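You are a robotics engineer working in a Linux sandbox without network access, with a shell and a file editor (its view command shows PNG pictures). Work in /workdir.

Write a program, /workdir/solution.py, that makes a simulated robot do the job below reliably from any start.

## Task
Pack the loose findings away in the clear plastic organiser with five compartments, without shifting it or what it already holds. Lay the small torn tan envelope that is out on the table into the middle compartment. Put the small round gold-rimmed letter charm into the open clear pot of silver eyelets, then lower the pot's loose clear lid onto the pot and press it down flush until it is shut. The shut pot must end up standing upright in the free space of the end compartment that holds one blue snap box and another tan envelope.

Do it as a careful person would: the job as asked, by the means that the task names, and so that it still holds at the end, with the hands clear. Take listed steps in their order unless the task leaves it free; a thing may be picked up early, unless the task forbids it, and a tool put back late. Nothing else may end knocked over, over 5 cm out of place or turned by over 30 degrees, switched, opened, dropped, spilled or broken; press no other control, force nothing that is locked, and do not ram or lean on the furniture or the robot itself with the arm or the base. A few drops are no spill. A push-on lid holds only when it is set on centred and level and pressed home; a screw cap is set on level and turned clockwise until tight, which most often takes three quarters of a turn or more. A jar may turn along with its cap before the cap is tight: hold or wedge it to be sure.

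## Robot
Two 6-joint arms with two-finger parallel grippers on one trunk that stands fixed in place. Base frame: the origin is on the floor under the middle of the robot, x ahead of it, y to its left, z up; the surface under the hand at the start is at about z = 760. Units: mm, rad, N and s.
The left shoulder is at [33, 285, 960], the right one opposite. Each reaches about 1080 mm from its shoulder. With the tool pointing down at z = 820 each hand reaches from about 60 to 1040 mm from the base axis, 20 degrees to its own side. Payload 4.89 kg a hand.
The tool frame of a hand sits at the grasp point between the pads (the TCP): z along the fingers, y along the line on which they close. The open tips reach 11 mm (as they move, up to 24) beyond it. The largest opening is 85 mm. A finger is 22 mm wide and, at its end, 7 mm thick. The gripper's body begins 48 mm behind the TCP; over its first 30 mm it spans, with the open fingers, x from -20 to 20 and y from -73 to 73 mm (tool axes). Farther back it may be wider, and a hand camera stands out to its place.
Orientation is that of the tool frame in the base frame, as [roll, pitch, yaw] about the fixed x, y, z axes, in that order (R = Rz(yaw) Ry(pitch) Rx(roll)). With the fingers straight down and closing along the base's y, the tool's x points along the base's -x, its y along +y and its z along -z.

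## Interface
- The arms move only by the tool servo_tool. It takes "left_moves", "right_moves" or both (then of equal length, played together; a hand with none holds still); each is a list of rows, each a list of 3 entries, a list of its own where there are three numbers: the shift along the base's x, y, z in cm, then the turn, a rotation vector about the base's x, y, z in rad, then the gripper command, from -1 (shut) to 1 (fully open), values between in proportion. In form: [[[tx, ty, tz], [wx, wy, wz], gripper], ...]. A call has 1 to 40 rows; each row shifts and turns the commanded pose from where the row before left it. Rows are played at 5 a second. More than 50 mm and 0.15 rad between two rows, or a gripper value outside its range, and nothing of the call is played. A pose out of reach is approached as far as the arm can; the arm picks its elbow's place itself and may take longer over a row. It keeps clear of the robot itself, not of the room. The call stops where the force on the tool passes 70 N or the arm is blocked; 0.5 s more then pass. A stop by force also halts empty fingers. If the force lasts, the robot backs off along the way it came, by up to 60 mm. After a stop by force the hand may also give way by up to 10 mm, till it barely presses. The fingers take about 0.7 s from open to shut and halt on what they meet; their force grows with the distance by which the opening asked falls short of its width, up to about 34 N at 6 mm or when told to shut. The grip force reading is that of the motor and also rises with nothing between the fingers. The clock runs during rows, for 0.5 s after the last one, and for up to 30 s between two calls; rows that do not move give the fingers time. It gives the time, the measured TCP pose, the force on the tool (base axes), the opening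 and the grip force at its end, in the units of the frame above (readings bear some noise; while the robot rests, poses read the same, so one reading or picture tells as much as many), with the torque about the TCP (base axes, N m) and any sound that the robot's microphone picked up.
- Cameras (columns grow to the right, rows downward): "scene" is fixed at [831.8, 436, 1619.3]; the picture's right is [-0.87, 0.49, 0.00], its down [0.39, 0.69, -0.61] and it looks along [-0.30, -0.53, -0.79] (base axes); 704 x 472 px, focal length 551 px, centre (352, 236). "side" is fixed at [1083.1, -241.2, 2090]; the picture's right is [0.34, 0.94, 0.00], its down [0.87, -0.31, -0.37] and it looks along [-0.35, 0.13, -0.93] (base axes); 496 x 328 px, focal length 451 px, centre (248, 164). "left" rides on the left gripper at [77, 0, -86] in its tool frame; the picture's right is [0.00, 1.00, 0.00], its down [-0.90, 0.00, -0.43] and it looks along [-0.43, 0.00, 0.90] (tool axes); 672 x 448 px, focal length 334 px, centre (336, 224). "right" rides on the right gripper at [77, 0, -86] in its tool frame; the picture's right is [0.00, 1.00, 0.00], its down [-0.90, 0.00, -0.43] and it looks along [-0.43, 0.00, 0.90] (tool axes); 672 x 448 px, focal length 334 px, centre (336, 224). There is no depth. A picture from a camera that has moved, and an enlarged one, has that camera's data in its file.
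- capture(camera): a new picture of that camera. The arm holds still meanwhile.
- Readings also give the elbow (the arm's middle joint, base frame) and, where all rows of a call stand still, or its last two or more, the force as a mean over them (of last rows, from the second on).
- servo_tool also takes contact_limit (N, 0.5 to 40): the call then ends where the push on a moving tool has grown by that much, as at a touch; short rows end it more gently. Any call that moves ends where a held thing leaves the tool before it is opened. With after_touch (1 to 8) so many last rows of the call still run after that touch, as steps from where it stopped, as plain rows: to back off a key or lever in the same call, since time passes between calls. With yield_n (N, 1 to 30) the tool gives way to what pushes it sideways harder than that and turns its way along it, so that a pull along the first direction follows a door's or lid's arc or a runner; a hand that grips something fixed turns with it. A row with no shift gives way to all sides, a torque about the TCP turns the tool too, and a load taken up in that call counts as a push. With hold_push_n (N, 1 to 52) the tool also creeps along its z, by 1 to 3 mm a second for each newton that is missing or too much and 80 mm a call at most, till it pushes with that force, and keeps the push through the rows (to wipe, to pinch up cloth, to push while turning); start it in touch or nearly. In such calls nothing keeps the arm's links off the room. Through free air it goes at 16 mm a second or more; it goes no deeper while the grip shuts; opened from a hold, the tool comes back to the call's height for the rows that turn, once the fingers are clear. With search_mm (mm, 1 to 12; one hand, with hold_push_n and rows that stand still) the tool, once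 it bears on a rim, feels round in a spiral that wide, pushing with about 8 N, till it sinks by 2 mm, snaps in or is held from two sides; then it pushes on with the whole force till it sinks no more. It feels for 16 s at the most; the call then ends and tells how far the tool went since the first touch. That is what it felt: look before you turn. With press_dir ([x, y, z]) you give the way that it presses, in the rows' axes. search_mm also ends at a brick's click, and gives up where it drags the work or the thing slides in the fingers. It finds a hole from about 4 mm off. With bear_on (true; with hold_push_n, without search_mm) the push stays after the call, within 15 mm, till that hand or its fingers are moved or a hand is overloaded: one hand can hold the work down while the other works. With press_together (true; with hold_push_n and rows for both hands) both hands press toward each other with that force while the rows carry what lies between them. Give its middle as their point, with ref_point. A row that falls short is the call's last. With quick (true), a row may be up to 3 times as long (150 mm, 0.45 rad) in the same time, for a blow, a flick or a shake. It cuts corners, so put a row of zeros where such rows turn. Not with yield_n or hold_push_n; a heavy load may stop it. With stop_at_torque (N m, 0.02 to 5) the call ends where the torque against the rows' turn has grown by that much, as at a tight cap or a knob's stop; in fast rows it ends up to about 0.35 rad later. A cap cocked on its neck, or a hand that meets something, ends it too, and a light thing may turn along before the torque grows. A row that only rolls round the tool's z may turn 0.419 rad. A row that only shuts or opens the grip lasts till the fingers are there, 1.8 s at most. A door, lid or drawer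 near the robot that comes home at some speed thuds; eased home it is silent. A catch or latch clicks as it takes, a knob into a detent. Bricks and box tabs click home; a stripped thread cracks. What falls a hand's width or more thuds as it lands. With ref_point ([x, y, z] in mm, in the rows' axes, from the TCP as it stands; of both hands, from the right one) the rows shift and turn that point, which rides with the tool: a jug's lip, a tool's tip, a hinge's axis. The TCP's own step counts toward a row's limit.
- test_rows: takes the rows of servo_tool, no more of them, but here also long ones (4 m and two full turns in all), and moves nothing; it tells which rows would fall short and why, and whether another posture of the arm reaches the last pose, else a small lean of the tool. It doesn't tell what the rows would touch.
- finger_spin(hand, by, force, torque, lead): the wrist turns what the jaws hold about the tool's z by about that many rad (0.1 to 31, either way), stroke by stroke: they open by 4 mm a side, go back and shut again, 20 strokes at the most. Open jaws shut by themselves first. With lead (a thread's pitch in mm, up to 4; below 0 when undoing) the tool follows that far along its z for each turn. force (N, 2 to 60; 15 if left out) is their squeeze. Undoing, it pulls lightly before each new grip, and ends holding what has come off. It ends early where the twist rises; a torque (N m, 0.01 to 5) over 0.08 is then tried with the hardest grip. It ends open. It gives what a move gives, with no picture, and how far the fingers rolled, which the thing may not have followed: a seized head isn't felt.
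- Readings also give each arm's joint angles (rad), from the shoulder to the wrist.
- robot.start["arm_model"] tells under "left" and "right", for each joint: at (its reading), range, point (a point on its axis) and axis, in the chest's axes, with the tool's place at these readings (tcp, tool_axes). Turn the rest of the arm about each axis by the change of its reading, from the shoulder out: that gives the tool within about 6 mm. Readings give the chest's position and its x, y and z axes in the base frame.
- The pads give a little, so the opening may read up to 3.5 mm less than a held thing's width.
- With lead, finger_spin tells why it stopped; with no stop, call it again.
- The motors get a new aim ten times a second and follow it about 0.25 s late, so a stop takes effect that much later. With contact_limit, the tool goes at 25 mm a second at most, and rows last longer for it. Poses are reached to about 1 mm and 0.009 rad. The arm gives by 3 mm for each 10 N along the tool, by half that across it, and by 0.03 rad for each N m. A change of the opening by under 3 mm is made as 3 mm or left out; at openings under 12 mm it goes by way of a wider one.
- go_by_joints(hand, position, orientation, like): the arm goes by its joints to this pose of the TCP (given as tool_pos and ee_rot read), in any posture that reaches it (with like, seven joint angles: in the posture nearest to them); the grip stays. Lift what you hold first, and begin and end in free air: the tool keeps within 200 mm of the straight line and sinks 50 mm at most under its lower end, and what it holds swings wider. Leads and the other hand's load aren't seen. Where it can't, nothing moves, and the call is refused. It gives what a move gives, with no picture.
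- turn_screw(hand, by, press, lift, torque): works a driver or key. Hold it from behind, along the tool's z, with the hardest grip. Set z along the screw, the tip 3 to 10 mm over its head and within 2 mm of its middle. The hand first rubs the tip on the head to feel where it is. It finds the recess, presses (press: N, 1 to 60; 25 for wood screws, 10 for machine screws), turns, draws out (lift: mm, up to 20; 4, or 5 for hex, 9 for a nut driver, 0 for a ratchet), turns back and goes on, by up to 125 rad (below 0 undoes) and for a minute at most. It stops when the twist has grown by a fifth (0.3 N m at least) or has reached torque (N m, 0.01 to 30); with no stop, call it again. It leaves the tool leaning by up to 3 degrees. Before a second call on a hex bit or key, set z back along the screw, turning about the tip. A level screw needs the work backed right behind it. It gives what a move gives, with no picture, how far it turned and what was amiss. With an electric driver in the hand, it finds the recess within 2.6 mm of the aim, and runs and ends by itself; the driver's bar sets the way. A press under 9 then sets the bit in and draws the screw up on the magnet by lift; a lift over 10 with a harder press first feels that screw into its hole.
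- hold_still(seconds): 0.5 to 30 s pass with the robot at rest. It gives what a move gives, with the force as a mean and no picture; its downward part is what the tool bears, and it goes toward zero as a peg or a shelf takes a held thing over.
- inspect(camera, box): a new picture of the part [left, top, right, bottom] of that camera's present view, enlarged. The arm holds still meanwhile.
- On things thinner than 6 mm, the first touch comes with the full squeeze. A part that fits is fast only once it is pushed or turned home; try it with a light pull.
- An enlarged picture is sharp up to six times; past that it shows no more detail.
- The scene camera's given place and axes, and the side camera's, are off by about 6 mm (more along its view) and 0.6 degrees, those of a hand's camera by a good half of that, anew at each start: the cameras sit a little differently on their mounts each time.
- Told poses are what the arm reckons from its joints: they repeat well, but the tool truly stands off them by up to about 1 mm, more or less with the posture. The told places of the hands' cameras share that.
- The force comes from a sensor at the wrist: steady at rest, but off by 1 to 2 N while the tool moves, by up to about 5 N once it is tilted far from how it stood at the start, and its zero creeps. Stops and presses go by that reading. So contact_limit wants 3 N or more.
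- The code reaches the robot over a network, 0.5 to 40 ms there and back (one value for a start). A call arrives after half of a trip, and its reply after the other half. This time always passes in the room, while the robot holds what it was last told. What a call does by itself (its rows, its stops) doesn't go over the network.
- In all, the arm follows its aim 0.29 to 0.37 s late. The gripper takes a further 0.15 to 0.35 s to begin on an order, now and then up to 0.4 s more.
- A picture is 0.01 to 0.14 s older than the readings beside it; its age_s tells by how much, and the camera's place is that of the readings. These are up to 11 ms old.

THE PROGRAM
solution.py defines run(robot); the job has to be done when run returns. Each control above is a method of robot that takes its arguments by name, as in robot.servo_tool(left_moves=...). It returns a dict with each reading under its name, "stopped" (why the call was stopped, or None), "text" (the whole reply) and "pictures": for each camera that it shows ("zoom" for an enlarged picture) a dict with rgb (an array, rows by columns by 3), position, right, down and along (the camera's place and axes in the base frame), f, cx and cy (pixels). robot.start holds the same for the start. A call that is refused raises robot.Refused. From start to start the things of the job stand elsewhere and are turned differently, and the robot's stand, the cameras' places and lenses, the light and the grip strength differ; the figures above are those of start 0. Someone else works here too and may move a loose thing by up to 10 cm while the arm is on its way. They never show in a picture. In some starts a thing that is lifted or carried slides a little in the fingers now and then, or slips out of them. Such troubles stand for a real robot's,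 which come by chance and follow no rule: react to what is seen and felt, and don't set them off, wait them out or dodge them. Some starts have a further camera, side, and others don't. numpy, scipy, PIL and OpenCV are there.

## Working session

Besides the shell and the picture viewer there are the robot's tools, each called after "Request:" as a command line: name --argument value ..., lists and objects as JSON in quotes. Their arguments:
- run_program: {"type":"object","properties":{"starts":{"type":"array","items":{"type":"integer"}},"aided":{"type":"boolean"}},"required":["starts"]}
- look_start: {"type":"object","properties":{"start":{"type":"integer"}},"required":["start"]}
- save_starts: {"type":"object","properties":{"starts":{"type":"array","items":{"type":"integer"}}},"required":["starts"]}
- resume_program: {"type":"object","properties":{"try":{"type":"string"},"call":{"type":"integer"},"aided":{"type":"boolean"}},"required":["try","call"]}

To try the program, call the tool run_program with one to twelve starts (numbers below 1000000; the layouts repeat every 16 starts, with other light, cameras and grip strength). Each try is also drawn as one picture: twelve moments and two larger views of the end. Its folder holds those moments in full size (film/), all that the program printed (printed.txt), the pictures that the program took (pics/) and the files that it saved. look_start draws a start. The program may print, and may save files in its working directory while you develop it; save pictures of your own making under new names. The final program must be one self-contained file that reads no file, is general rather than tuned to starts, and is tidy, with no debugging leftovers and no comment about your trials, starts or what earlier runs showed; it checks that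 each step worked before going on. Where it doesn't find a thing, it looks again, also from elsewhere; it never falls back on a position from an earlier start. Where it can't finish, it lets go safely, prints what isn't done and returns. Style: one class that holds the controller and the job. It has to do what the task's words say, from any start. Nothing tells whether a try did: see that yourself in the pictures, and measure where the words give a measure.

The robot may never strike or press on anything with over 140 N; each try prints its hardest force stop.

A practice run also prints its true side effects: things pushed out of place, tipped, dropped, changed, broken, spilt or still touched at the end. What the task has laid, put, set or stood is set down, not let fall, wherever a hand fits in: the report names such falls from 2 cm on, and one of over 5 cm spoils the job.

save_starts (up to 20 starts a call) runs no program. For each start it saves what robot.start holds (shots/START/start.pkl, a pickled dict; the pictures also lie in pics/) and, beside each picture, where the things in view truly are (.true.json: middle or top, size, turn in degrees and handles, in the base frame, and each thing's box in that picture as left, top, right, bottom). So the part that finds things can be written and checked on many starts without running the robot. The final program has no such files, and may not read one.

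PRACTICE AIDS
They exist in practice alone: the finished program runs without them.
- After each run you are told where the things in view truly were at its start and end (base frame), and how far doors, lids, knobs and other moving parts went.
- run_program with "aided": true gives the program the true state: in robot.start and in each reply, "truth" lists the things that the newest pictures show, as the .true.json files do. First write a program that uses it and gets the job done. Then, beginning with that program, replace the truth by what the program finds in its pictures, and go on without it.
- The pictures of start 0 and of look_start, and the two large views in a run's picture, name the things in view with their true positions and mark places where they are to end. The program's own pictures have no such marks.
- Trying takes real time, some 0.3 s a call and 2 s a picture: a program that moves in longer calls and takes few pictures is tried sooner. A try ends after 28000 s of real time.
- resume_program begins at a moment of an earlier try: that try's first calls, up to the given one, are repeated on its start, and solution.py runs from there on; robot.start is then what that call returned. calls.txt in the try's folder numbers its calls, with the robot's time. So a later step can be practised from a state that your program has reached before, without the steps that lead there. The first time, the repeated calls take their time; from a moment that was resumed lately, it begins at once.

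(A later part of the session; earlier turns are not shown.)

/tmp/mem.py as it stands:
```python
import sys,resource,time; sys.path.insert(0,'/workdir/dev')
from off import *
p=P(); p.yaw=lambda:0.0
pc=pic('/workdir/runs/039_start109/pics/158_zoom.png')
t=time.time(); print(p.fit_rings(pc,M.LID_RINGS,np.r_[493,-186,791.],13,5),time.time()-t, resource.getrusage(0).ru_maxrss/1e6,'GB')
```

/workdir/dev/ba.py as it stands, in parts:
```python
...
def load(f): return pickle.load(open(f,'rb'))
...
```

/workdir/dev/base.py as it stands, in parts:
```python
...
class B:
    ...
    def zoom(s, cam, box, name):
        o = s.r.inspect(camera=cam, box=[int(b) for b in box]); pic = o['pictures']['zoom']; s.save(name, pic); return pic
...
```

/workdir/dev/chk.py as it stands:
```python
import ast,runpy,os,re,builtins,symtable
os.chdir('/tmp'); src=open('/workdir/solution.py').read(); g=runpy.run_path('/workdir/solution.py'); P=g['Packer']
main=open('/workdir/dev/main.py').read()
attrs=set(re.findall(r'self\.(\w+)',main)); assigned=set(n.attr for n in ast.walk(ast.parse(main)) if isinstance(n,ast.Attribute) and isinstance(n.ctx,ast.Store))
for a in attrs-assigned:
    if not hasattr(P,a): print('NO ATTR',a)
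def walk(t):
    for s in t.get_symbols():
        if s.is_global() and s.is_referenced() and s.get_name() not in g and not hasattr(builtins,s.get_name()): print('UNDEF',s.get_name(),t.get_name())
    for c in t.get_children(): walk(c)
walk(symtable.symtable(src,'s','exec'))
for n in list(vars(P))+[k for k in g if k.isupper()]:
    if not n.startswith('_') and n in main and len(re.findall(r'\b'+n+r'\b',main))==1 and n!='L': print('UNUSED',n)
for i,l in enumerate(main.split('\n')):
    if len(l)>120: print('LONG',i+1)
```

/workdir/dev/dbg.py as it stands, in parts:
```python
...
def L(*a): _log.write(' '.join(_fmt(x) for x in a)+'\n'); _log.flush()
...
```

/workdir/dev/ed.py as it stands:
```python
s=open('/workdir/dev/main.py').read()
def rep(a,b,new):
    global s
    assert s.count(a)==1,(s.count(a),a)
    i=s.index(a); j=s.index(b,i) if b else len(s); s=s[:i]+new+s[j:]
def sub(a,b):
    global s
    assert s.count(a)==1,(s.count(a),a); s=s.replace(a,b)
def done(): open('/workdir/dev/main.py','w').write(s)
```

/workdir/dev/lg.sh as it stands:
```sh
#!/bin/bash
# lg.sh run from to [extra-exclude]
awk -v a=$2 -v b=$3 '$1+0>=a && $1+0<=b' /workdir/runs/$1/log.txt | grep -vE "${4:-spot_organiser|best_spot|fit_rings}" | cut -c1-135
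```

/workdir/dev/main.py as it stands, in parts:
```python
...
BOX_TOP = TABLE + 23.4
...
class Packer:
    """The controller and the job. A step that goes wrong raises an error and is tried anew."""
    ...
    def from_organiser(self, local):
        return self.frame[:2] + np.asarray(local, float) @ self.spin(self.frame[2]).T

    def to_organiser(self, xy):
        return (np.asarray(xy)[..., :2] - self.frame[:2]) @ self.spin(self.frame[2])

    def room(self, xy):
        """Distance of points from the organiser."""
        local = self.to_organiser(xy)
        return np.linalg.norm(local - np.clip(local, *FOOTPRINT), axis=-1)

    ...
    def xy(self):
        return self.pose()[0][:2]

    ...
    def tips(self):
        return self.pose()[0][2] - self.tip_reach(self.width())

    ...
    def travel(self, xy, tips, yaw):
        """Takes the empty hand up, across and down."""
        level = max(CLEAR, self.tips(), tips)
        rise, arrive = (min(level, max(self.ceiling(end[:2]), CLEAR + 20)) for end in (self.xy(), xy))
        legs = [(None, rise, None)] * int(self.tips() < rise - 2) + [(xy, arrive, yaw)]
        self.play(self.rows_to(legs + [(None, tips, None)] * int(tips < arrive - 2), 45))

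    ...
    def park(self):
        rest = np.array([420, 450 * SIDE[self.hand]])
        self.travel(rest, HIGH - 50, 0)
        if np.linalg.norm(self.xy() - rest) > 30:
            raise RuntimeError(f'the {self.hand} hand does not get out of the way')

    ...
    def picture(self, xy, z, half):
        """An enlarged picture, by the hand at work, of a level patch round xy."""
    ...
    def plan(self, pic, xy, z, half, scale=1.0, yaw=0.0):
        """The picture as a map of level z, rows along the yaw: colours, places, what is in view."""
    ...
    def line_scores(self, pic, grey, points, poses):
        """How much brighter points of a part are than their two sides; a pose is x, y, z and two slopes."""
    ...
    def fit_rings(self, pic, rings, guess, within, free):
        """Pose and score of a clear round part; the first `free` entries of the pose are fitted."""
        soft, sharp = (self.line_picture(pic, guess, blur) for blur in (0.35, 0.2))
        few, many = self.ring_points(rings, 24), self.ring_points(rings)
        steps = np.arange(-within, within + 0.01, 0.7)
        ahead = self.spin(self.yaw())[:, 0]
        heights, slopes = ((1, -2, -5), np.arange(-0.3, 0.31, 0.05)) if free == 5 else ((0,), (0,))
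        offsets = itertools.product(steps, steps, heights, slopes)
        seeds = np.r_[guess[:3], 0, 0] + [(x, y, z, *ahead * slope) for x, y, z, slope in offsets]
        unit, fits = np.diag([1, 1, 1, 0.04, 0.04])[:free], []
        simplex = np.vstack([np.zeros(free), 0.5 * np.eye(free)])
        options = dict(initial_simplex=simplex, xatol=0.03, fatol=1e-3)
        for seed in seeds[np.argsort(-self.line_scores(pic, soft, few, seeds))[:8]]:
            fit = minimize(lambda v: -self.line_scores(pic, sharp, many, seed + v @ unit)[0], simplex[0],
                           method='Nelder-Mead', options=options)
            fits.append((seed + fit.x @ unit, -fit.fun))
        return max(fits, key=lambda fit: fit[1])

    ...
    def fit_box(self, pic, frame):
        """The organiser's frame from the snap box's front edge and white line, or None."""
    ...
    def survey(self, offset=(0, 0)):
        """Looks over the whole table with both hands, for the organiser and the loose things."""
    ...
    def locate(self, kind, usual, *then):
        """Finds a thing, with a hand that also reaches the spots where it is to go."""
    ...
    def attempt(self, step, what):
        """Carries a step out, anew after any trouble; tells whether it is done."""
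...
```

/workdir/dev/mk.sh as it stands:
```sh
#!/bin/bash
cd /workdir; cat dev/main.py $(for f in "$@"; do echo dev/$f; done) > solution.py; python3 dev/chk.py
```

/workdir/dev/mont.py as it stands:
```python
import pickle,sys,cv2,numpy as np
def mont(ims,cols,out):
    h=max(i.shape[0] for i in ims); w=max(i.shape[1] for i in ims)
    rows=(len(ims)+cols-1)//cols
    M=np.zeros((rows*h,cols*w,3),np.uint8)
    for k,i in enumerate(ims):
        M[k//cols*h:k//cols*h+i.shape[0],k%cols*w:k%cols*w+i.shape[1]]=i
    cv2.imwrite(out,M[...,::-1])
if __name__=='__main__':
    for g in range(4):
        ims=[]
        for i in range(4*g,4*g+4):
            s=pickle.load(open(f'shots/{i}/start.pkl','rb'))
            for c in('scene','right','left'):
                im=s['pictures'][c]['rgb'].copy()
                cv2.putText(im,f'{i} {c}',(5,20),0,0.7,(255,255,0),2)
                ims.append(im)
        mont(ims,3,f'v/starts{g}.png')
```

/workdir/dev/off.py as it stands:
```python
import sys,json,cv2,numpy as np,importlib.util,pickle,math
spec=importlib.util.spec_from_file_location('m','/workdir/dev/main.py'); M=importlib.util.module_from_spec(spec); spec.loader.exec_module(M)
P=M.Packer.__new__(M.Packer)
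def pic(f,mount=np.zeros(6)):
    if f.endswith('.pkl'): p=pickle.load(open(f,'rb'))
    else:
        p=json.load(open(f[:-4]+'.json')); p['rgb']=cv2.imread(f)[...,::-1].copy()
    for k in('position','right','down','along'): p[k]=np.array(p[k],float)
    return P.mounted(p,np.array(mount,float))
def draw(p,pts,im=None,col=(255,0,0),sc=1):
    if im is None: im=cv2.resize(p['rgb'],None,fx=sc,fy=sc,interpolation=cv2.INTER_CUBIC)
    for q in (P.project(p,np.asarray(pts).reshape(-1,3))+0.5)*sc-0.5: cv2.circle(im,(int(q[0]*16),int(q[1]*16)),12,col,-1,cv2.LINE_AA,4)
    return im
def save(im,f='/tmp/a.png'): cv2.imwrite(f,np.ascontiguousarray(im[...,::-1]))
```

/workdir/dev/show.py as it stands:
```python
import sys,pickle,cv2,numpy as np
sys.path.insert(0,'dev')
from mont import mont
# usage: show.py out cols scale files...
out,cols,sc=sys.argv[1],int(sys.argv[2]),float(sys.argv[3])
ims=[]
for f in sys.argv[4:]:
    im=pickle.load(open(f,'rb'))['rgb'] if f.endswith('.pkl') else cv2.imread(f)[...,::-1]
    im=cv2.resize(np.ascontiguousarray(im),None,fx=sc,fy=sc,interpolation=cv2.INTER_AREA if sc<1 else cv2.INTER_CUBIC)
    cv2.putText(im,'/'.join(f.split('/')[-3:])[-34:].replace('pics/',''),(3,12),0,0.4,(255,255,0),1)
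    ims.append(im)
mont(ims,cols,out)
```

View /tmp/m.png

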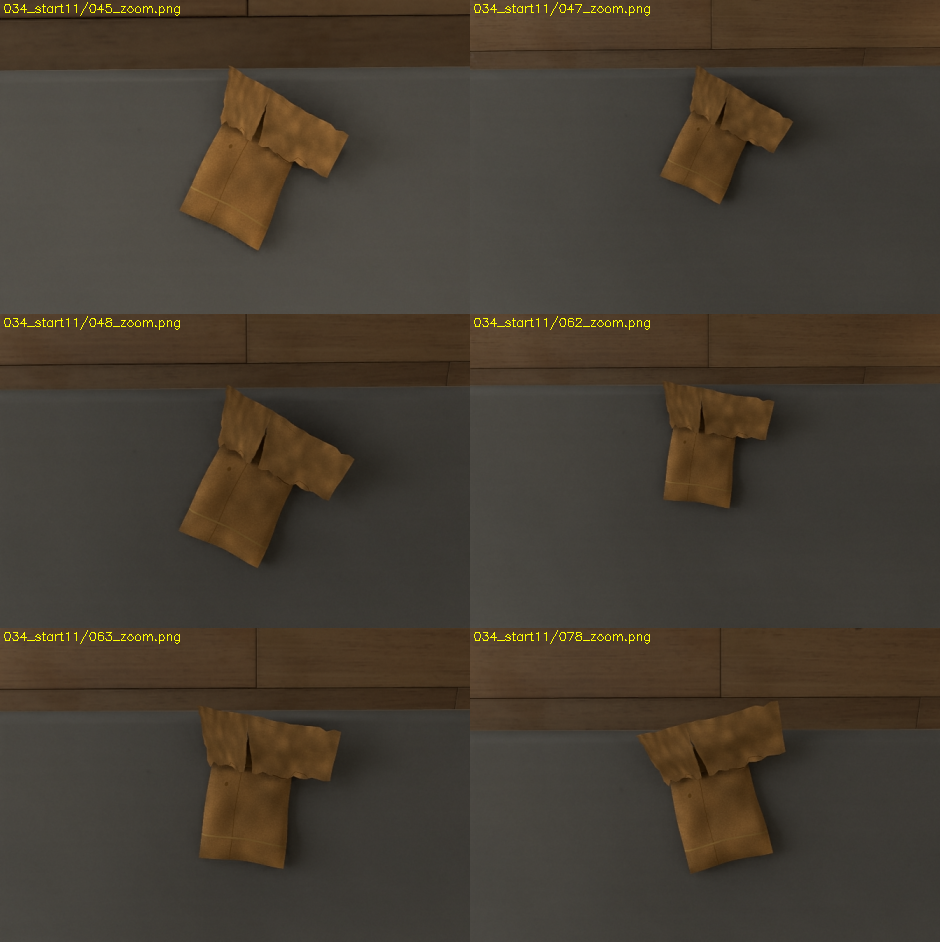

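```bash
cd /workdir && ls runs/039_start109/pics | grep png | tail -3 | tr '\n' ' '; ls runs/039_start105/pics | grep png | sed -n 32,48p | tr '\n' ' '; f=$(ls runs/039_start109/pics/*zoom.png | tail -1); sed -i "s#p=P(); #p=P; #; s#/workdir/runs/039_start109/pics/158_zoom.png#/workdir/$f#" /tmp/mem.py; python3 /tmp/mem.py
```

```text
176_zoom.png 185_zoom.png 186_zoom.png 087_zoom.png 089_zoom.png 091_zoom.png 094_zoom.png 095_zoom.png 097_zoom.png 098_zoom.png 102_zoom.png 105_zoom.png 106_zoom.png 109_zoom.png 110_zoom.png 124_zoom.png 129_zoom.png 130_zoom.png 134_zoom.png 135_zoom.png (array([ 4.92832859e+02, -1.84713084e+02,  7.89346888e+02,  2.26198409e-02,
       -5.54108676e-03]), np.float64(0.8343490958213806)) 3.095539093017578 1.381168 GB
```

```bash
cd /workdir && python3 - <<'E'
import sys; sys.path.insert(0,'dev')
from ed import *
sub("""        for seed in seeds[np.argsort(-self.line_scores(pic, soft, few, seeds))[:8]]:
""","""        batches = np.array_split(seeds, len(seeds) // 500 + 1)
        rough = np.concatenate([self.line_scores(pic, soft, few, batch) for batch in batches])
        for seed in seeds[np.argsort(-rough)[:8]]:
""")
done()
E
python3 /tmp/mem.py; F=$(ls runs/039_start105/pics/*zoom.png | awk -F/ '$4+0>=175' | head -14); echo $F | sed 's#runs/039_start105/pics/##g'; python3 dev/show.py /tmp/m.png 4 0.45 $(echo $F | cut -d' ' -f1-12)
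```

```text
(array([ 4.92832859e+02, -1.84713084e+02,  7.89346888e+02,  2.26198409e-02,
       -5.54108676e-03]), np.float64(0.8343490958213806)) 2.120753049850464 0.11854 GB
180_zoom.png 182_zoom.png 185_zoom.png 188_zoom.png 191_zoom.png 193_zoom.png 195_zoom.png 196_zoom.png 207_zoom.png 210_zoom.png 218_zoom.png 221_zoom.png 223_zoom.png 225_zoom.png
```

View /tmp/m.png

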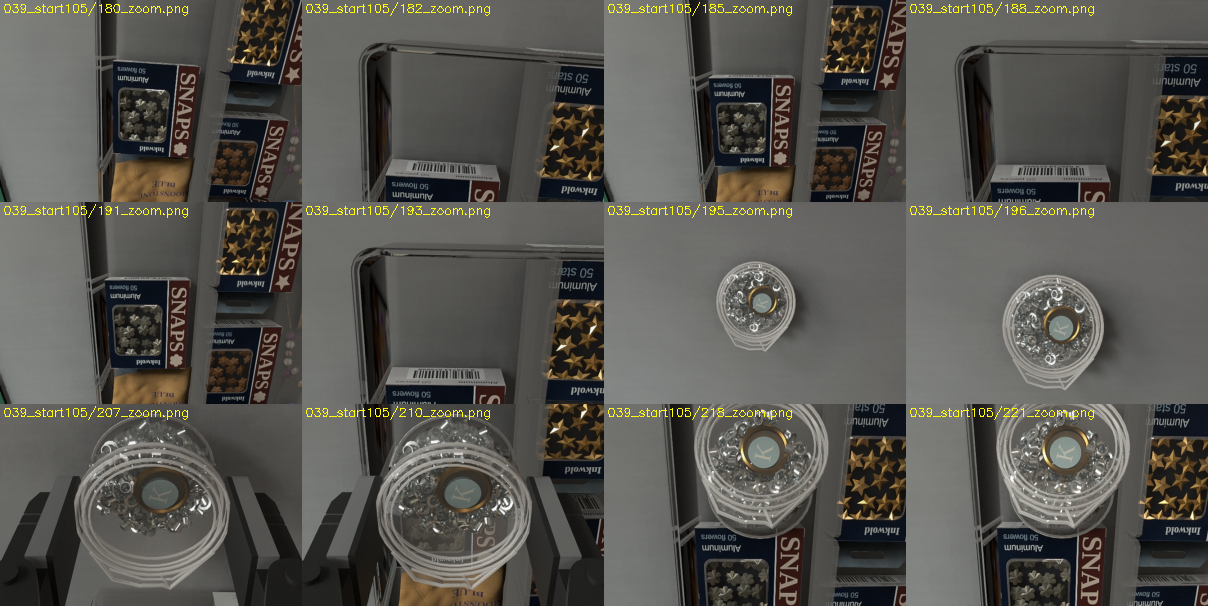

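```bash
cd /workdir && ls runs/039_start105/film | tr '\n' ' '; python3 dev/show.py /tmp/m.png 3 0.5 $(ls runs/039_start105/film/* | sed -n 3,8p)
```

```text
00_0s.png 01_50s.png 02_79s.png 03_107s.png 04_138s.png 05_181s.png 06_212s.png 07_265s.png 08_333s.png 09_421s.png 10_524s.png 11_628s.png 
```

View /tmp/m.png

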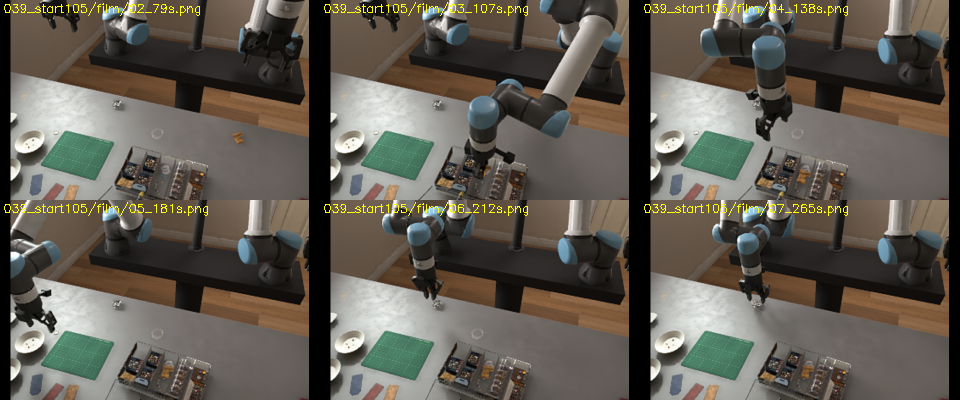

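```bash
cd /workdir && awk '$2>95 && $2<185 {printf "%s:%s%s ", $1,$2,($4=="inspect"?"i":"")}' runs/039_start105/calls.txt; echo; ls runs/039_start105/pics | grep png | awk '$1+0>=55 && $1+0<=105' | tr '\n' ' '; cat > /tmp/t.py <<'E'
import sys,glob; sys.path.insert(0,'/workdir/dev')
from off import *
for f in sorted(glob.glob('/workdir/runs/039_start105/pics/*zoom.png')):
    n=int(f.split('/')[-1][:3])
    if 70<=n<=95:
        p=pic(f); fr=P.fit_box(p,np.array([719.6,-51,0.])); print(n,p['position'].round(),None if fr is None else fr.round(3))
E
python3 /tmp/t.py
```

```text
44:96.1 45:97.5 46:99.2 47:100.5 48:103.2 49:103.2i 50:107.3 51:109.8 52:111.4 53:113.1 54:114.7 55:114.7i 56:116.6 57:121.7 58:122.9 59:126.8 60:126.8i 61:129.9 62:129.9i 63:134.8 64:134.8i 65:137.6 66:137.6i 67:144.5 68:144.5i 69:147.1 70:147.1i 71:151.9 72:151.9i 73:154.5 74:154.5i 75:159.6 76:159.6i 77:159.7i 78:162.9 79:162.9i 80:163.0i 81:167.0 82:171.2 83:171.2i 84:175.0 85:178.0 86:178.0i 87:178.0i 88:180.7 89:180.7i 90:180.8i 91:183.0 
060_zoom.png 068_zoom.png 074_zoom.png 077_zoom.png 079_zoom.png 082_zoom.png 084_zoom.png 087_zoom.png 089_zoom.png 091_zoom.png 094_zoom.png 095_zoom.png 097_zoom.png 098_zoom.png 102_zoom.png 105_zoom.png 74 [ 633.  -52. 1056.] [ 7.21564e+02 -5.12250e+01  1.00000e-03]
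77 [650. -51. 946.] [721.619 -51.008   0.   ]
79 [ 682. -126.  966.] [ 7.21084e+02 -4.96250e+01 -5.00000e-03]
82 [ 681. -126. 1046.] [ 7.20808e+02 -4.99880e+01 -5.00000e-03]
84 [ 681.   22. 1046.] [ 7.20912e+02 -5.19530e+01 -4.00000e-03]
87 [682.  22. 966.] [ 7.20891e+02 -5.25770e+01 -4.00000e-03]
89 [635. -96. 986.] [ 7.21761e+02 -5.03620e+01 -8.00000e-03]
91 [620. -59. 946.] [ 7.21878e+02 -5.10020e+01 -6.00000e-03]
94 [ 420. -250. 1235.] None
95 [ 420. -250. 1235.] None
```

```bash
cd /workdir && python3 - <<'E'
import json,glob
seen=set()
for f in glob.glob('/workdir/shots/9/pics/*.true.json'):
    d=json.load(open(f)); d=d if isinstance(d,list) else d.get('things',d)
    for t in d:
        n=t['name']
        if n not in seen and any(k in n for k in('organiser lid','bead organiser','torn env','ribbon','vase','third')): seen.add(n); print(f[-16:-10],{k:v for k,v in t.items() if k!='box'})
E
python3 dev/show.py /tmp/m.png 3 0.62 runs/039_start105/pics/{060,068}_zoom.png $(ls runs/039_start108/pics/*zoom.png | sed -n 22p); dev/lg.sh 036_start6 88 104 'spot_org|best_spot'
```

```text
0_side {'name': 'torn envelope', 'centre': [476.0, 288.0, 765.0], 'size': [44.0, 47.0, 9.0], 'yaw': 126.0, 'tilt': 0, 'foot_top_z': [760.0, 769.0]}
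0_side {'name': 'organiser third bay', 'top': [748.0, 49.0, 762.0], 'size': [52.0, 150.0], 'yaw': -90.0}
88s jaws 42.00 -> None [509.40 -13.60] 762.49 w 46.40 7.20 F 2.60 
89s pick envelope [509.47 -14.00] 0.91 0.09 -> None
92s carry envelope [638.00 48.90] 798.49
92s fit_envelope [638.00 48.90] 801.49 -> ([636.00 48.90 -0.035 1.00] 0.74)
100s jaws 51.90 -> None [784.10 48.50] 771.06 w 52.40 0.10 F 0.50 
101s release 6 -> None
```

View /tmp/m.png

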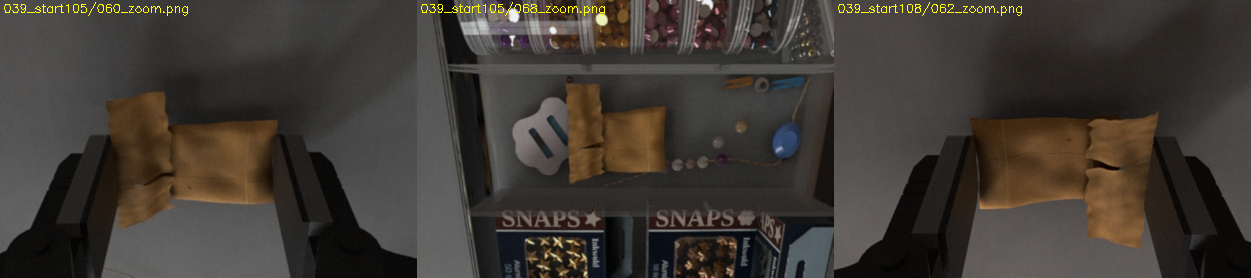

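```bash
cd /workdir && cat > dev/x2.py <<'E'

G={}
def gauge(p,tag):
    h=p.hand; p.hand='right'
    pic=p.picture(G['at'],BOX_TOP,30); p.hand=h
    g=np.log(p.plan(pic,G['at'],BOX_TOP,(26,18),8)[0].mean(-1)); g=np.float32(cv2.GaussianBlur(g,(0,0),1.5)-cv2.GaussianBlur(g,(0,0),8))
    G.setdefault('ref',g); w=np.eye(2,3,dtype=np.float32)
    try: c,w=cv2.findTransformECC(G['ref'],g,w,cv2.MOTION_EUCLIDEAN); c0=np.array(g.shape[::-1])/2; d=(w@np.r_[c0,1]-c0)/8; s=f'dx {d[1]:.2f} dy {d[0]:.2f} rot {w[1,0]*1000:.1f} c{c:.2f}'
    except cv2.error: s='lost'
    L(f"{p.state['clock']:.0f}s",'GAUGE',tag,s,p.to_organiser(p.xy()),p.tips(),np.array(p.state['left_force']))
def run(robot):
    p=Packer(robot); p.survey(); p.locate('envelope','left')
    p.hand='right'; p.travel(p.from_organiser([20,-175]),900,1.5); p.hand='left'; G['at']=p.from_organiser([26,-10])
    gauge(p,'ref'); gauge(p,'ref')
    pl=Packer.play
    def play(self,rows,**o):
        r=pl(self,rows,**o)
        if G.get('on') and self.room(self.xy())<60: gauge(self,str(r))
        return r
    Packer.play=play; G['on']=1
    p.use=lambda h:None
    p.attempt(p.stow_envelope,'env'); G['on']=0; p.park(); gauge(p,'parked')
    for k in range(3): p.state=robot.hold_still(seconds=25); gauge(p,'wait')
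E
dev/mk.sh dbg.py x2.py
```

```text
(no output)
```

Request:
run_program --starts '[105,6,15]'

```text
start 105: the program ran to its end; ended at 206 s after 74 calls; force stops 0; side effects: none; picture: runs/040_start105/film.png
truly, at the start (base frame, mm): torn envelope middle [476.0, 288.0, 765.0], turned 126.0 degrees; organiser third bay top [748.0, 49.0, 762.0], turned -90.0 degrees; letter charm middle [670.0, -426.0, 761.0], turned -4.0 degrees; eyelet pot middle [444.0, -255.0, 773.0], turned -60.0 degrees; organiser fifth bay top [748.0, -59.0, 762.0], turned -90.0 degrees; gem jar lid middle [679.0, 103.0, 782.0], turned -90.0 degrees; purple gem jar middle [692.0, 103.0, 782.0], turned -90.0 degrees; navy button middle [687.0, 161.0, 774.0], turned -70.0 degrees; brass button middle [686.0, 175.0, 774.0], turned -70.0 degrees; topaz gem jar middle [712.0, 103.0, 782.0], turned -90.0 degrees; green button middle [699.0, 182.0, 774.0], turned -70.0 degrees; cream button middle [711.0, 162.0, 774.0], turned -70.0 degrees; maroon button middle [710.0, 182.0, 774.0], turned -70.0 degrees; amber gem jar middle [732.0, 103.0, 782.0], turned -90.0 degrees; brad box middle [699.0, 162.0, 767.0], turned -90.0 degrees; black button middle [721.0, 182.0, 773.0], turned -70.0 degrees
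truly, at the end (base frame, mm): torn envelope middle [732.0, 50.0, 770.0], turned 92.0 degrees; organiser third bay top [748.0, 49.0, 762.0], turned -90.0 degrees; letter charm middle [670.0, -426.0, 761.0], turned -4.0 degrees; eyelet pot middle [444.0, -255.0, 773.0], turned -60.0 degrees; organiser fifth bay top [748.0, -59.0, 762.0], turned -90.0 degrees; setting mat middle [730.0, -285.0, 761.0], turned -88.0 degrees; tan leather blank middle [885.0, -225.0, 761.0], turned -77.0 degrees; pewter flower snap box middle [755.0, -62.0, 773.0], turned -90.0 degrees; red leather blank middle [899.0, -284.0, 761.0], turned -98.0 degrees; moonstone envelope middle [799.0, -60.0, 777.0], turned -90.0 degrees; blue leather blank middle [885.0, -358.0, 761.0], turned -59.0 degrees; black star snap box middle [813.0, -5.0, 790.0], turned -90.0 degrees; bronze flower snap box middle [783.0, -5.0, 773.0], turned -90.0 degrees; gold star snap box middle [707.0, -5.0, 773.0], turned -91.0 degrees; yellow eyelet setter middle [865.0, 12.0, 840.0], turned -90.0 degrees; eyelet dish middle [750.0, -480.0, 772.0], turned -90.0 degrees
truly, parts that move: press lever turns from -48 (shut) to 1 (open) degrees: -48 at the start, -48 to -48 on the way, -48 at the end; yellow setter grip slides from 0 (shut) to 40 (open) mm: -0 at the start, -0 to -0 on the way, -0 at the end; organiser lid turns from 0 (shut) to 144 (open) degrees: 144.1 at the start, 144.1 to 144.1 on the way, 144.1 at the end; red setter grip slides from 0 (shut) to 40 (open) mm: -0 at the start, -0 to -0 on the way, -0 at the end; teal setter grip slides from 0 (shut) to 40 (open) mm: -0 at the start, -0 to -0 on the way, -0 at the end

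start 6: the program ran to its end; ended at 210 s after 74 calls; force stops 0; side effects: none; picture: runs/040_start6/film.png
truly, at the start (base frame, mm): torn envelope middle [511.0, -13.0, 765.0], turned 55.0 degrees; organiser third bay top [798.0, 49.0, 762.0], turned -90.0 degrees; letter charm middle [540.0, -158.0, 761.0], turned -100.0 degrees; eyelet pot middle [508.0, -216.0, 773.0], turned 123.0 degrees; organiser fifth bay top [798.0, -59.0, 762.0], turned -90.0 degrees; gem jar lid middle [729.0, 103.0, 782.0], turned -90.0 degrees; eyelet pot lid middle [603.0, -30.0, 762.0], turned -90.0 degrees; purple gem jar middle [742.0, 103.0, 782.0], turned -90.0 degrees; brass button middle [736.0, 175.0, 774.0], turned -70.0 degrees; topaz gem jar middle [762.0, 103.0, 782.0], turned -90.0 degrees; cream button middle [761.0, 162.0, 774.0], turned -70.0 degrees; brad box middle [749.0, 162.0, 767.0], turned -90.0 degrees; maroon button middle [760.0, 181.0, 774.0], turned -70.0 degrees; amber gem jar middle [782.0, 103.0, 782.0], turned -90.0 degrees; ribbon slide middle [757.0, 48.0, 763.0], turned -90.0 degrees; black button middle [771.0, 181.0, 773.0], turned -70.0 degrees
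truly, at the end (base frame, mm): torn envelope middle [783.0, 50.0, 770.0], turned 91.0 degrees; organiser third bay top [798.0, 49.0, 762.0], turned -90.0 degrees; letter charm middle [540.0, -158.0, 761.0], turned -100.0 degrees; eyelet pot middle [508.0, -216.0, 773.0], turned 123.0 degrees; organiser fifth bay top [798.0, -59.0, 762.0], turned -90.0 degrees; setting mat middle [780.0, -285.0, 761.0], turned -89.0 degrees; tan leather blank middle [935.0, -225.0, 761.0], turned -77.0 degrees; pewter flower snap box middle [805.0, -62.0, 773.0], turned -90.0 degrees; red leather blank middle [949.0, -284.0, 761.0], turned -98.0 degrees; moonstone envelope middle [849.0, -61.0, 777.0], turned -90.0 degrees; blue leather blank middle [935.0, -358.0, 761.0], turned -59.0 degrees; black star snap box middle [863.0, -5.0, 790.0], turned -90.0 degrees; bronze flower snap box middle [833.0, -5.0, 773.0], turned -90.0 degrees; gold star snap box middle [757.0, -5.0, 773.0], turned -91.0 degrees; yellow eyelet setter middle [915.0, 12.0, 840.0], turned -90.0 degrees; eyelet dish middle [800.0, -480.0, 772.0], turned -90.0 degrees
truly, parts that move: yellow setter grip slides from 0 (shut) to 40 (open) mm: -0 at the start, -0 to -0 on the way, -0 at the end; organiser lid turns from 0 (shut) to 144 (open) degrees: 144.1 at the start, 144.1 to 144.1 on the way, 144.1 at the end; red setter grip slides from 0 (shut) to 40 (open) mm: -0 at the start, -0 to -0 on the way, -0 at the end; teal setter grip slides from 0 (shut) to 40 (open) mm: -0 at the start, -0 to -0 on the way, -0 at the end

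start 15: the program ran to its end; ended at 235 s after 93 calls; force stops 0; side effects: none; picture: runs/040_start15/film.png
truly, at the start (base frame, mm): torn envelope middle [544.0, 99.0, 765.0], turned 133.0 degrees; organiser third bay top [748.0, 99.0, 762.0], turned -90.0 degrees; letter charm middle [498.0, -359.0, 761.0], turned -93.0 degrees; eyelet pot middle [413.0, -111.0, 773.0], turned 25.0 degrees; organiser fifth bay top [748.0, -9.0, 762.0], turned -90.0 degrees; gem jar lid middle [679.0, 153.0, 782.0], turned -90.0 degrees; purple gem jar middle [692.0, 153.0, 782.0], turned -90.0 degrees; topaz gem jar middle [712.0, 153.0, 782.0], turned -90.0 degrees; eyelet pot lid middle [553.0, 20.0, 762.0], turned -90.0 degrees; green button middle [699.0, 232.0, 774.0], turned -70.0 degrees; cream button middle [711.0, 212.0, 774.0], turned -70.0 degrees; brad box middle [700.0, 212.0, 767.0], turned -90.0 degrees; maroon button middle [710.0, 231.0, 774.0], turned -70.0 degrees; amber gem jar middle [732.0, 153.0, 782.0], turned -90.0 degrees; black button middle [721.0, 231.0, 773.0], turned -70.0 degrees; ribbon slide middle [707.0, 98.0, 763.0], turned -90.0 degrees
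truly, at the end (base frame, mm): torn envelope middle [734.0, 102.0, 769.0], turned 89.0 degrees; organiser third bay top [748.0, 99.0, 762.0], turned -90.0 degrees; letter charm middle [498.0, -359.0, 761.0], turned -93.0 degrees; eyelet pot middle [413.0, -111.0, 773.0], turned 25.0 degrees; organiser fifth bay top [748.0, -9.0, 762.0], turned -90.0 degrees; setting mat middle [730.0, -235.0, 761.0], turned -89.0 degrees; tan leather blank middle [885.0, -175.0, 761.0], turned -77.0 degrees; pewter flower snap box middle [755.0, -12.0, 773.0], turned -90.0 degrees; red leather blank middle [899.0, -234.0, 761.0], turned -98.0 degrees; moonstone envelope middle [799.0, -11.0, 777.0], turned -90.0 degrees; blue leather blank middle [885.0, -308.0, 761.0], turned -59.0 degrees; black star snap box middle [813.0, 45.0, 790.0], turned -90.0 degrees; bronze flower snap box middle [783.0, 45.0, 773.0], turned -90.0 degrees; gold star snap box middle [707.0, 45.0, 773.0], turned -91.0 degrees; yellow eyelet setter middle [865.0, 62.0, 840.0], turned -90.0 degrees; eyelet dish middle [750.0, -430.0, 772.0], turned -90.0 degrees
truly, parts that move: yellow setter grip slides from 0 (shut) to 40 (open) mm: -0 at the start, -0 to -0 on the way, -0 at the end; organiser lid turns from 0 (shut) to 144 (open) degrees: 144.1 at the start, 144.1 to 144.1 on the way, 144.1 at the end; red setter grip slides from 0 (shut) to 40 (open) mm: -0 at the start, -0 to -0 on the way, -0 at the end; teal setter grip slides from 0 (shut) to 40 (open) mm: -0 at the start, -0 to -0 on the way, -0 at the end
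env: the envelope slipped out of the fingers
```

```bash
cd /workdir && for r in runs/040*; do echo == $r; grep -E "GAUGE" $r/log.txt | sed 's/GAUGE //' | cut -c1-120; done
```

```text
== runs/040_start105
88s ref dx 0.00 dy -0.00 rot -0.0 c1.00 [-193.73 337.61] 845.33 [-0.60 -0.20 0.30]
88s ref dx -0.02 dy -0.12 rot 0.3 c0.99 [-193.73 337.61] 845.33 [-0.60 -0.20 0.30]
115s False dx -0.03 dy -0.14 rot 0.5 c0.99 [14.59 98.58] 806.74 [0.10 0.10 0.80]
117s False dx -0.03 dy -0.21 rot 0.5 c0.98 [14.29 98.79] 770.34 [-0.20 0.30 0.80]
119s False dx -0.03 dy -0.19 rot 0.4 c0.98 [14.39 98.59] 771.43 [0.40 0.10 0.30]
121s False dx -0.04 dy -0.12 rot 0.3 c0.99 [14.39 98.59] 845.13 [0.30 -0.10 -0.40]
123s False dx 0.03 dy -0.05 rot 0.3 c0.99 [14.86 37.88] 884.73 [-0.10 0.50 0.20]
129s parked dx -0.02 dy -0.21 rot 0.4 c0.99 [-299.39 502.03] 1090.13 [0.000 0.10 -0.20]
154s wait dx -0.02 dy -0.17 rot 0.4 c0.99 [-299.19 502.03] 1090.23 [-0.10 -0.10 0.20]
180s wait dx -0.01 dy -0.16 rot 0.5 c0.99 [-299.19 502.03] 1090.23 [-0.30 0.20 0.20]
206s wait dx -0.00 dy -0.15 rot 0.4 c0.99 [-299.19 502.03] 1090.23 [-0.10 -0.10 0.000]
== runs/040_start15
90s ref dx 0.00 dy 0.00 rot 0.0 c1.00 [-126.63 97.93] 844.87 [-0.30 -0.40 0.60]
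90s ref dx 0.02 dy 0.09 rot -0.2 c0.99 [-126.63 97.93] 844.87 [-0.30 -0.40 0.60]
117s False dx -0.01 dy 0.15 rot 0.0 c0.99 [-86.84 99.67] 844.98 [-1.00 -0.50 -0.30]
119s False dx 0.03 dy 0.19 rot -0.1 c0.99 [-103.12 97.67] 844.68 [-0.10 0.000 0.40]
122s False dx -0.01 dy 0.07 rot 0.1 c0.99 [-103.12 97.77] 847.68 [-0.30 0.20 0.10]
144s False dx 0.05 dy 0.12 rot 0.0 c0.99 [14.97 99.78] 808.29 [0.10 -1.00 -0.20]
146s False dx 0.03 dy 0.07 rot -0.1 c0.99 [14.46 99.88] 769.29 [-0.50 0.000 -0.50]
148s False dx 0.01 dy 0.11 rot 0.0 c0.99 [14.46 99.88] 770.43 [-0.50 -0.20 -0.40]
150s False dx 0.04 dy 0.12 rot 0.1 c0.99 [13.96 99.88] 845.43 [0.30 -0.20 -1.50]
152s False dx 0.11 dy 0.21 rot -0.1 c0.99 [14.13 39.08] 884.83 [0.10 -0.30 -0.90]
159s parked dx 0.06 dy 0.02 rot -0.0 c0.99 [-301.93 447.79] 1089.23 [-0.10 -1.10 0.30]
184s wait dx -0.00 dy 0.06 rot -0.2 c1.00 [-301.83 447.79] 1089.23 [-0.20 -1.30 0.10]
210s wait dx -0.00 dy 0.07 rot -0.1 c0.99 [-301.73 447.79] 1089.23 [-0.40 -1.20 0.000]
235s wait dx -0.00 dy 0.06 rot -0.1 c1.00 [-301.73 447.79] 1089.23 [-0.20 -1.00 0.10]
== runs/040_start6
87s ref dx 0.00 dy -0.00 rot 0.0 c1.00 [-211.13 37.22] 845.61 [0.30 -0.70 -0.20]
87s ref dx 0.00 dy -0.37 rot 0.3 c0.99 [-211.13 37.22] 845.61 [0.30 -0.70 -0.20]
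114s False dx -0.13 dy -0.29 rot 0.2 c0.99 [14.60 98.85] 808.04 [-0.50 -0.30 -0.20]
116s False dx -0.11 dy -0.35 rot 0.3 c0.99 [14.50 99.05] 769.14 [0.10 -0.40 0.20]
118s False dx -0.12 dy -0.31 rot 0.3 c0.99 [14.50 99.05] 770.25 [0.000 -0.60 0.20]
120s False dx -0.11 dy -0.29 rot 0.3 c0.99 [14.50 98.85] 845.05 [-0.10 -0.40 0.40]
127s False dx -0.11 dy -0.27 rot 0.2 c0.99 [14.17 37.75] 884.45 [0.40 -0.70 0.10]
133s parked dx -0.16 dy -0.23 rot 0.4 c0.98 [-347.65 501.81] 1090.65 [1.20 -0.90 0.000]
159s wait dx -0.06 dy -0.27 rot 0.2 c0.98 [-347.35 501.81] 1090.85 [0.90 -0.60 -0.10]
184s wait dx -0.06 dy -0.28 rot 0.3 c0.98 [-347.35 501.81] 1090.85 [0.80 -0.80 0.20]
210s wait dx -0.07 dy -0.29 rot 0.2 c0.98 [-347.35 501.81] 1090.85 [0.50 -1.10 0.000]
```

```bash
cd /workdir && cat > solution.py <<'E'
import numpy as np, cv2
def run(robot):
    ref=None
    for k in range(12):
        o=robot.capture(camera='scene'); T={t['name']:t for t in o['truth']}
        g=lambda n:(T[n].get('top') or T[n].get('centre'))[:2]+[T[n].get('yaw')] if n in T else None
        s=str([g('organiser fifth bay'),g('organiser third bay'),g('letter charm')])
        if s!=ref: print(round(o['clock']),s); ref=s
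        robot.hold_still(seconds=3)
E
```

```text
(no output)
```

Request:
resume_program --try "039_start105" --call 81 --aided true

```text
start 105: the program crashed; ended at 167 s after 1 calls; force stops 0; side effects: none; picture: runs/041_start105/film.png
truly, at the start (base frame, mm): torn envelope middle [476.0, 288.0, 765.0], turned 126.0 degrees; organiser third bay top [748.0, 49.0, 762.0], turned -90.0 degrees; letter charm middle [670.0, -426.0, 761.0], turned -4.0 degrees; eyelet pot middle [444.0, -255.0, 773.0], turned -60.0 degrees; organiser fifth bay top [748.0, -59.0, 762.0], turned -90.0 degrees; gem jar lid middle [679.0, 103.0, 782.0], turned -90.0 degrees; purple gem jar middle [692.0, 103.0, 782.0], turned -90.0 degrees; navy button middle [687.0, 161.0, 774.0], turned -70.0 degrees; brass button middle [686.0, 175.0, 774.0], turned -70.0 degrees; topaz gem jar middle [712.0, 103.0, 782.0], turned -90.0 degrees; green button middle [699.0, 182.0, 774.0], turned -70.0 degrees; cream button middle [711.0, 162.0, 774.0], turned -70.0 degrees; maroon button middle [710.0, 182.0, 774.0], turned -70.0 degrees; amber gem jar middle [732.0, 103.0, 782.0], turned -90.0 degrees; brad box middle [699.0, 162.0, 767.0], turned -90.0 degrees; black button middle [721.0, 182.0, 773.0], turned -70.0 degrees
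truly, at the end (base frame, mm): torn envelope middle [733.0, 50.0, 770.0], turned 92.0 degrees; organiser third bay top [748.0, 49.0, 762.0], turned -90.0 degrees; letter charm middle [670.0, -426.0, 761.0], turned -4.0 degrees; eyelet pot middle [444.0, -255.0, 773.0], turned -60.0 degrees; organiser fifth bay top [748.0, -59.0, 762.0], turned -90.0 degrees; press lever middle [801.0, 540.0, 902.0], turned to -48.0 degrees (shut -48.0, open 1.0)
truly, parts that move: press lever turns from -48 (shut) to 1 (open) degrees: -48 at the start, -48 to -48 on the way, -48 at the end; yellow setter grip slides from 0 (shut) to 40 (open) mm: -0 at the start, -0 to -0 on the way, -0 at the end; organiser lid turns from 0 (shut) to 144 (open) degrees: 144.1 at the start, 144.1 to 144.1 on the way, 144.1 at the end; red setter grip slides from 0 (shut) to 40 (open) mm: -0 at the start, -0 to -0 on the way, -0 at the end; teal setter grip slides from 0 (shut) to 40 (open) mm: -0 at the start, -0 to -0 on the way, -0 at the end
Traceback (most recent call last):
  File "solution.py", line 8, in run
    if s!=ref: print(round(o['clock']),s); ref=s
                           ~^^^^^^^^^
KeyError: 'clock'
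```

```bash
cd /workdir && cat > solution.py <<'E'
import numpy as np, cv2
def run(robot):
    ref=None; t=robot.start['clock']
    for k in range(12):
        o=robot.capture(camera='scene'); T={x['name']:x for x in o['truth']}
        g=lambda n:(T[n].get('top') or T[n].get('centre'))[:2]+[T[n].get('yaw')] if n in T else None
        s=str([g('organiser fifth bay'),g('organiser third bay'),g('letter charm')])
        if s!=ref: print(round(t),s); ref=s
        t=robot.hold_still(seconds=3)['clock']
E
```

```text
(no output)
```

Request:
resume_program --try "039_start105" --call 81 --aided true

```text
start 105: the program ran to its end; ended at 209 s after 24 calls; force stops 0; side effects: none; picture: runs/042_start105/film.png
truly, at the start (base frame, mm): torn envelope middle [476.0, 288.0, 765.0], turned 126.0 degrees; organiser third bay top [748.0, 49.0, 762.0], turned -90.0 degrees; letter charm middle [670.0, -426.0, 761.0], turned -4.0 degrees; eyelet pot middle [444.0, -255.0, 773.0], turned -60.0 degrees; organiser fifth bay top [748.0, -59.0, 762.0], turned -90.0 degrees; gem jar lid middle [679.0, 103.0, 782.0], turned -90.0 degrees; purple gem jar middle [692.0, 103.0, 782.0], turned -90.0 degrees; navy button middle [687.0, 161.0, 774.0], turned -70.0 degrees; brass button middle [686.0, 175.0, 774.0], turned -70.0 degrees; topaz gem jar middle [712.0, 103.0, 782.0], turned -90.0 degrees; green button middle [699.0, 182.0, 774.0], turned -70.0 degrees; cream button middle [711.0, 162.0, 774.0], turned -70.0 degrees; maroon button middle [710.0, 182.0, 774.0], turned -70.0 degrees; amber gem jar middle [732.0, 103.0, 782.0], turned -90.0 degrees; brad box middle [699.0, 162.0, 767.0], turned -90.0 degrees; black button middle [721.0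, 182.0, 773.0], turned -70.0 degrees
truly, at the end (base frame, mm): torn envelope middle [733.0, 50.0, 770.0], turned 92.0 degrees; organiser third bay top [748.0, 49.0, 762.0], turned -90.0 degrees; letter charm middle [670.0, -426.0, 761.0], turned -4.0 degrees; eyelet pot middle [444.0, -255.0, 773.0], turned -60.0 degrees; organiser fifth bay top [748.0, -59.0, 762.0], turned -90.0 degrees; press lever middle [801.0, 540.0, 902.0], turned to -48.0 degrees (shut -48.0, open 1.0)
truly, parts that move: press lever turns from -48 (shut) to 1 (open) degrees: -48 at the start, -48 to -48 on the way, -48 at the end
167 [[748.0, -59.0, -90.0], [748.0, 49.0, -90.0], [670.0, -426.0, -4.0]]
```

```bash
cd /workdir && cat > solution.py <<'E'
def run(robot):
    s=robot.hold_still(seconds=3); print(s['right_tool_pos'],s['left_tool_pos'])
E
python3 dev/show.py /tmp/m.png 4 0.45 runs/039_start105/pics/{091,094,095,097,098,102,105,106}_zoom.png
```

```text
(no output)
```

Request:
resume_program --try "039_start105" --call 91

```text
start 105: the program ran to its end; ended at 186 s after 1 calls; force stops 0; side effects: organiser lid was changed; picture: runs/043_start105/film.png
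truly, at the start (base frame, mm): torn envelope middle [476.0, 288.0, 765.0], turned 126.0 degrees; organiser third bay top [748.0, 49.0, 762.0], turned -90.0 degrees; letter charm middle [670.0, -426.0, 761.0], turned -4.0 degrees; eyelet pot middle [444.0, -255.0, 773.0], turned -60.0 degrees; organiser fifth bay top [748.0, -59.0, 762.0], turned -90.0 degrees; gem jar lid middle [679.0, 103.0, 782.0], turned -90.0 degrees; purple gem jar middle [692.0, 103.0, 782.0], turned -90.0 degrees; navy button middle [687.0, 161.0, 774.0], turned -70.0 degrees; brass button middle [686.0, 175.0, 774.0], turned -70.0 degrees; topaz gem jar middle [712.0, 103.0, 782.0], turned -90.0 degrees; green button middle [699.0, 182.0, 774.0], turned -70.0 degrees; cream button middle [711.0, 162.0, 774.0], turned -70.0 degrees; maroon button middle [710.0, 182.0, 774.0], turned -70.0 degrees; amber gem jar middle [732.0, 103.0, 782.0], turned -90.0 degrees; brad box middle [699.0, 162.0, 767.0], turned -90.0 degrees; black button middle [721.0, 182.0, 773.0], turned -70.0 degrees
truly, at the end (base frame, mm): torn envelope middle [710.0, 56.0, 769.0], turned 92.0 degrees; organiser third bay top [731.0, 53.0, 762.0], turned -94.0 degrees; letter charm middle [670.0, -426.0, 761.0], turned -4.0 degrees; eyelet pot middle [444.0, -255.0, 773.0], turned -60.0 degrees; organiser fifth bay top [724.0, -55.0, 762.0], turned -94.0 degrees; nickel eyelet middle [753.0, -468.0, 770.0], turned -90.0 degrees; black eyelet middle [734.0, -484.0, 770.0], turned -90.0 degrees; eyelet dish middle [750.0, -480.0, 772.0], turned -90.0 degrees; copper eyelet middle [767.0, -478.0, 770.0], turned -90.0 degrees; brass eyelet middle [757.0, -495.0, 770.0], turned -90.0 degrees; setting mat middle [730.0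, -285.0, 761.0], turned -88.0 degrees; sorting dish middle [885.0, -480.0, 772.0], turned -90.0 degrees; blue leather blank middle [885.0, -358.0, 761.0], turned -59.0 degrees; red leather blank middle [899.0, -284.0, 761.0], turned -98.0 degrees; tan leather blank middle [885.0, -225.0, 761.0], turned -77.0 degrees; black punched fob middle [993.0, -371.0, 761.0], turned -126.0 degrees
truly, parts that move: press lever turns from -48 (shut) to 1 (open) degrees: -48 at the start, -48 to -48 on the way, -48 at the end; red setter grip slides from 0 (shut) to 40 (open) mm: -0 at the start, -0 to -0 on the way, -0 at the end; teal setter grip slides from 0 (shut) to 40 (open) mm: -0 at the start, -0 to -0 on the way, -0 at the end; organiser lid turns from 0 (shut) to 144 (open) degrees: 190 at the start, 190 to 190 on the way, 190 at the end; yellow setter grip slides from 0 (shut) to 40 (open) mm: -0 at the start, -0 to -0 on the way, -0 at the end
[719.2, -426.0, 856.2] [419.6, 450.3, 1111.2]
```

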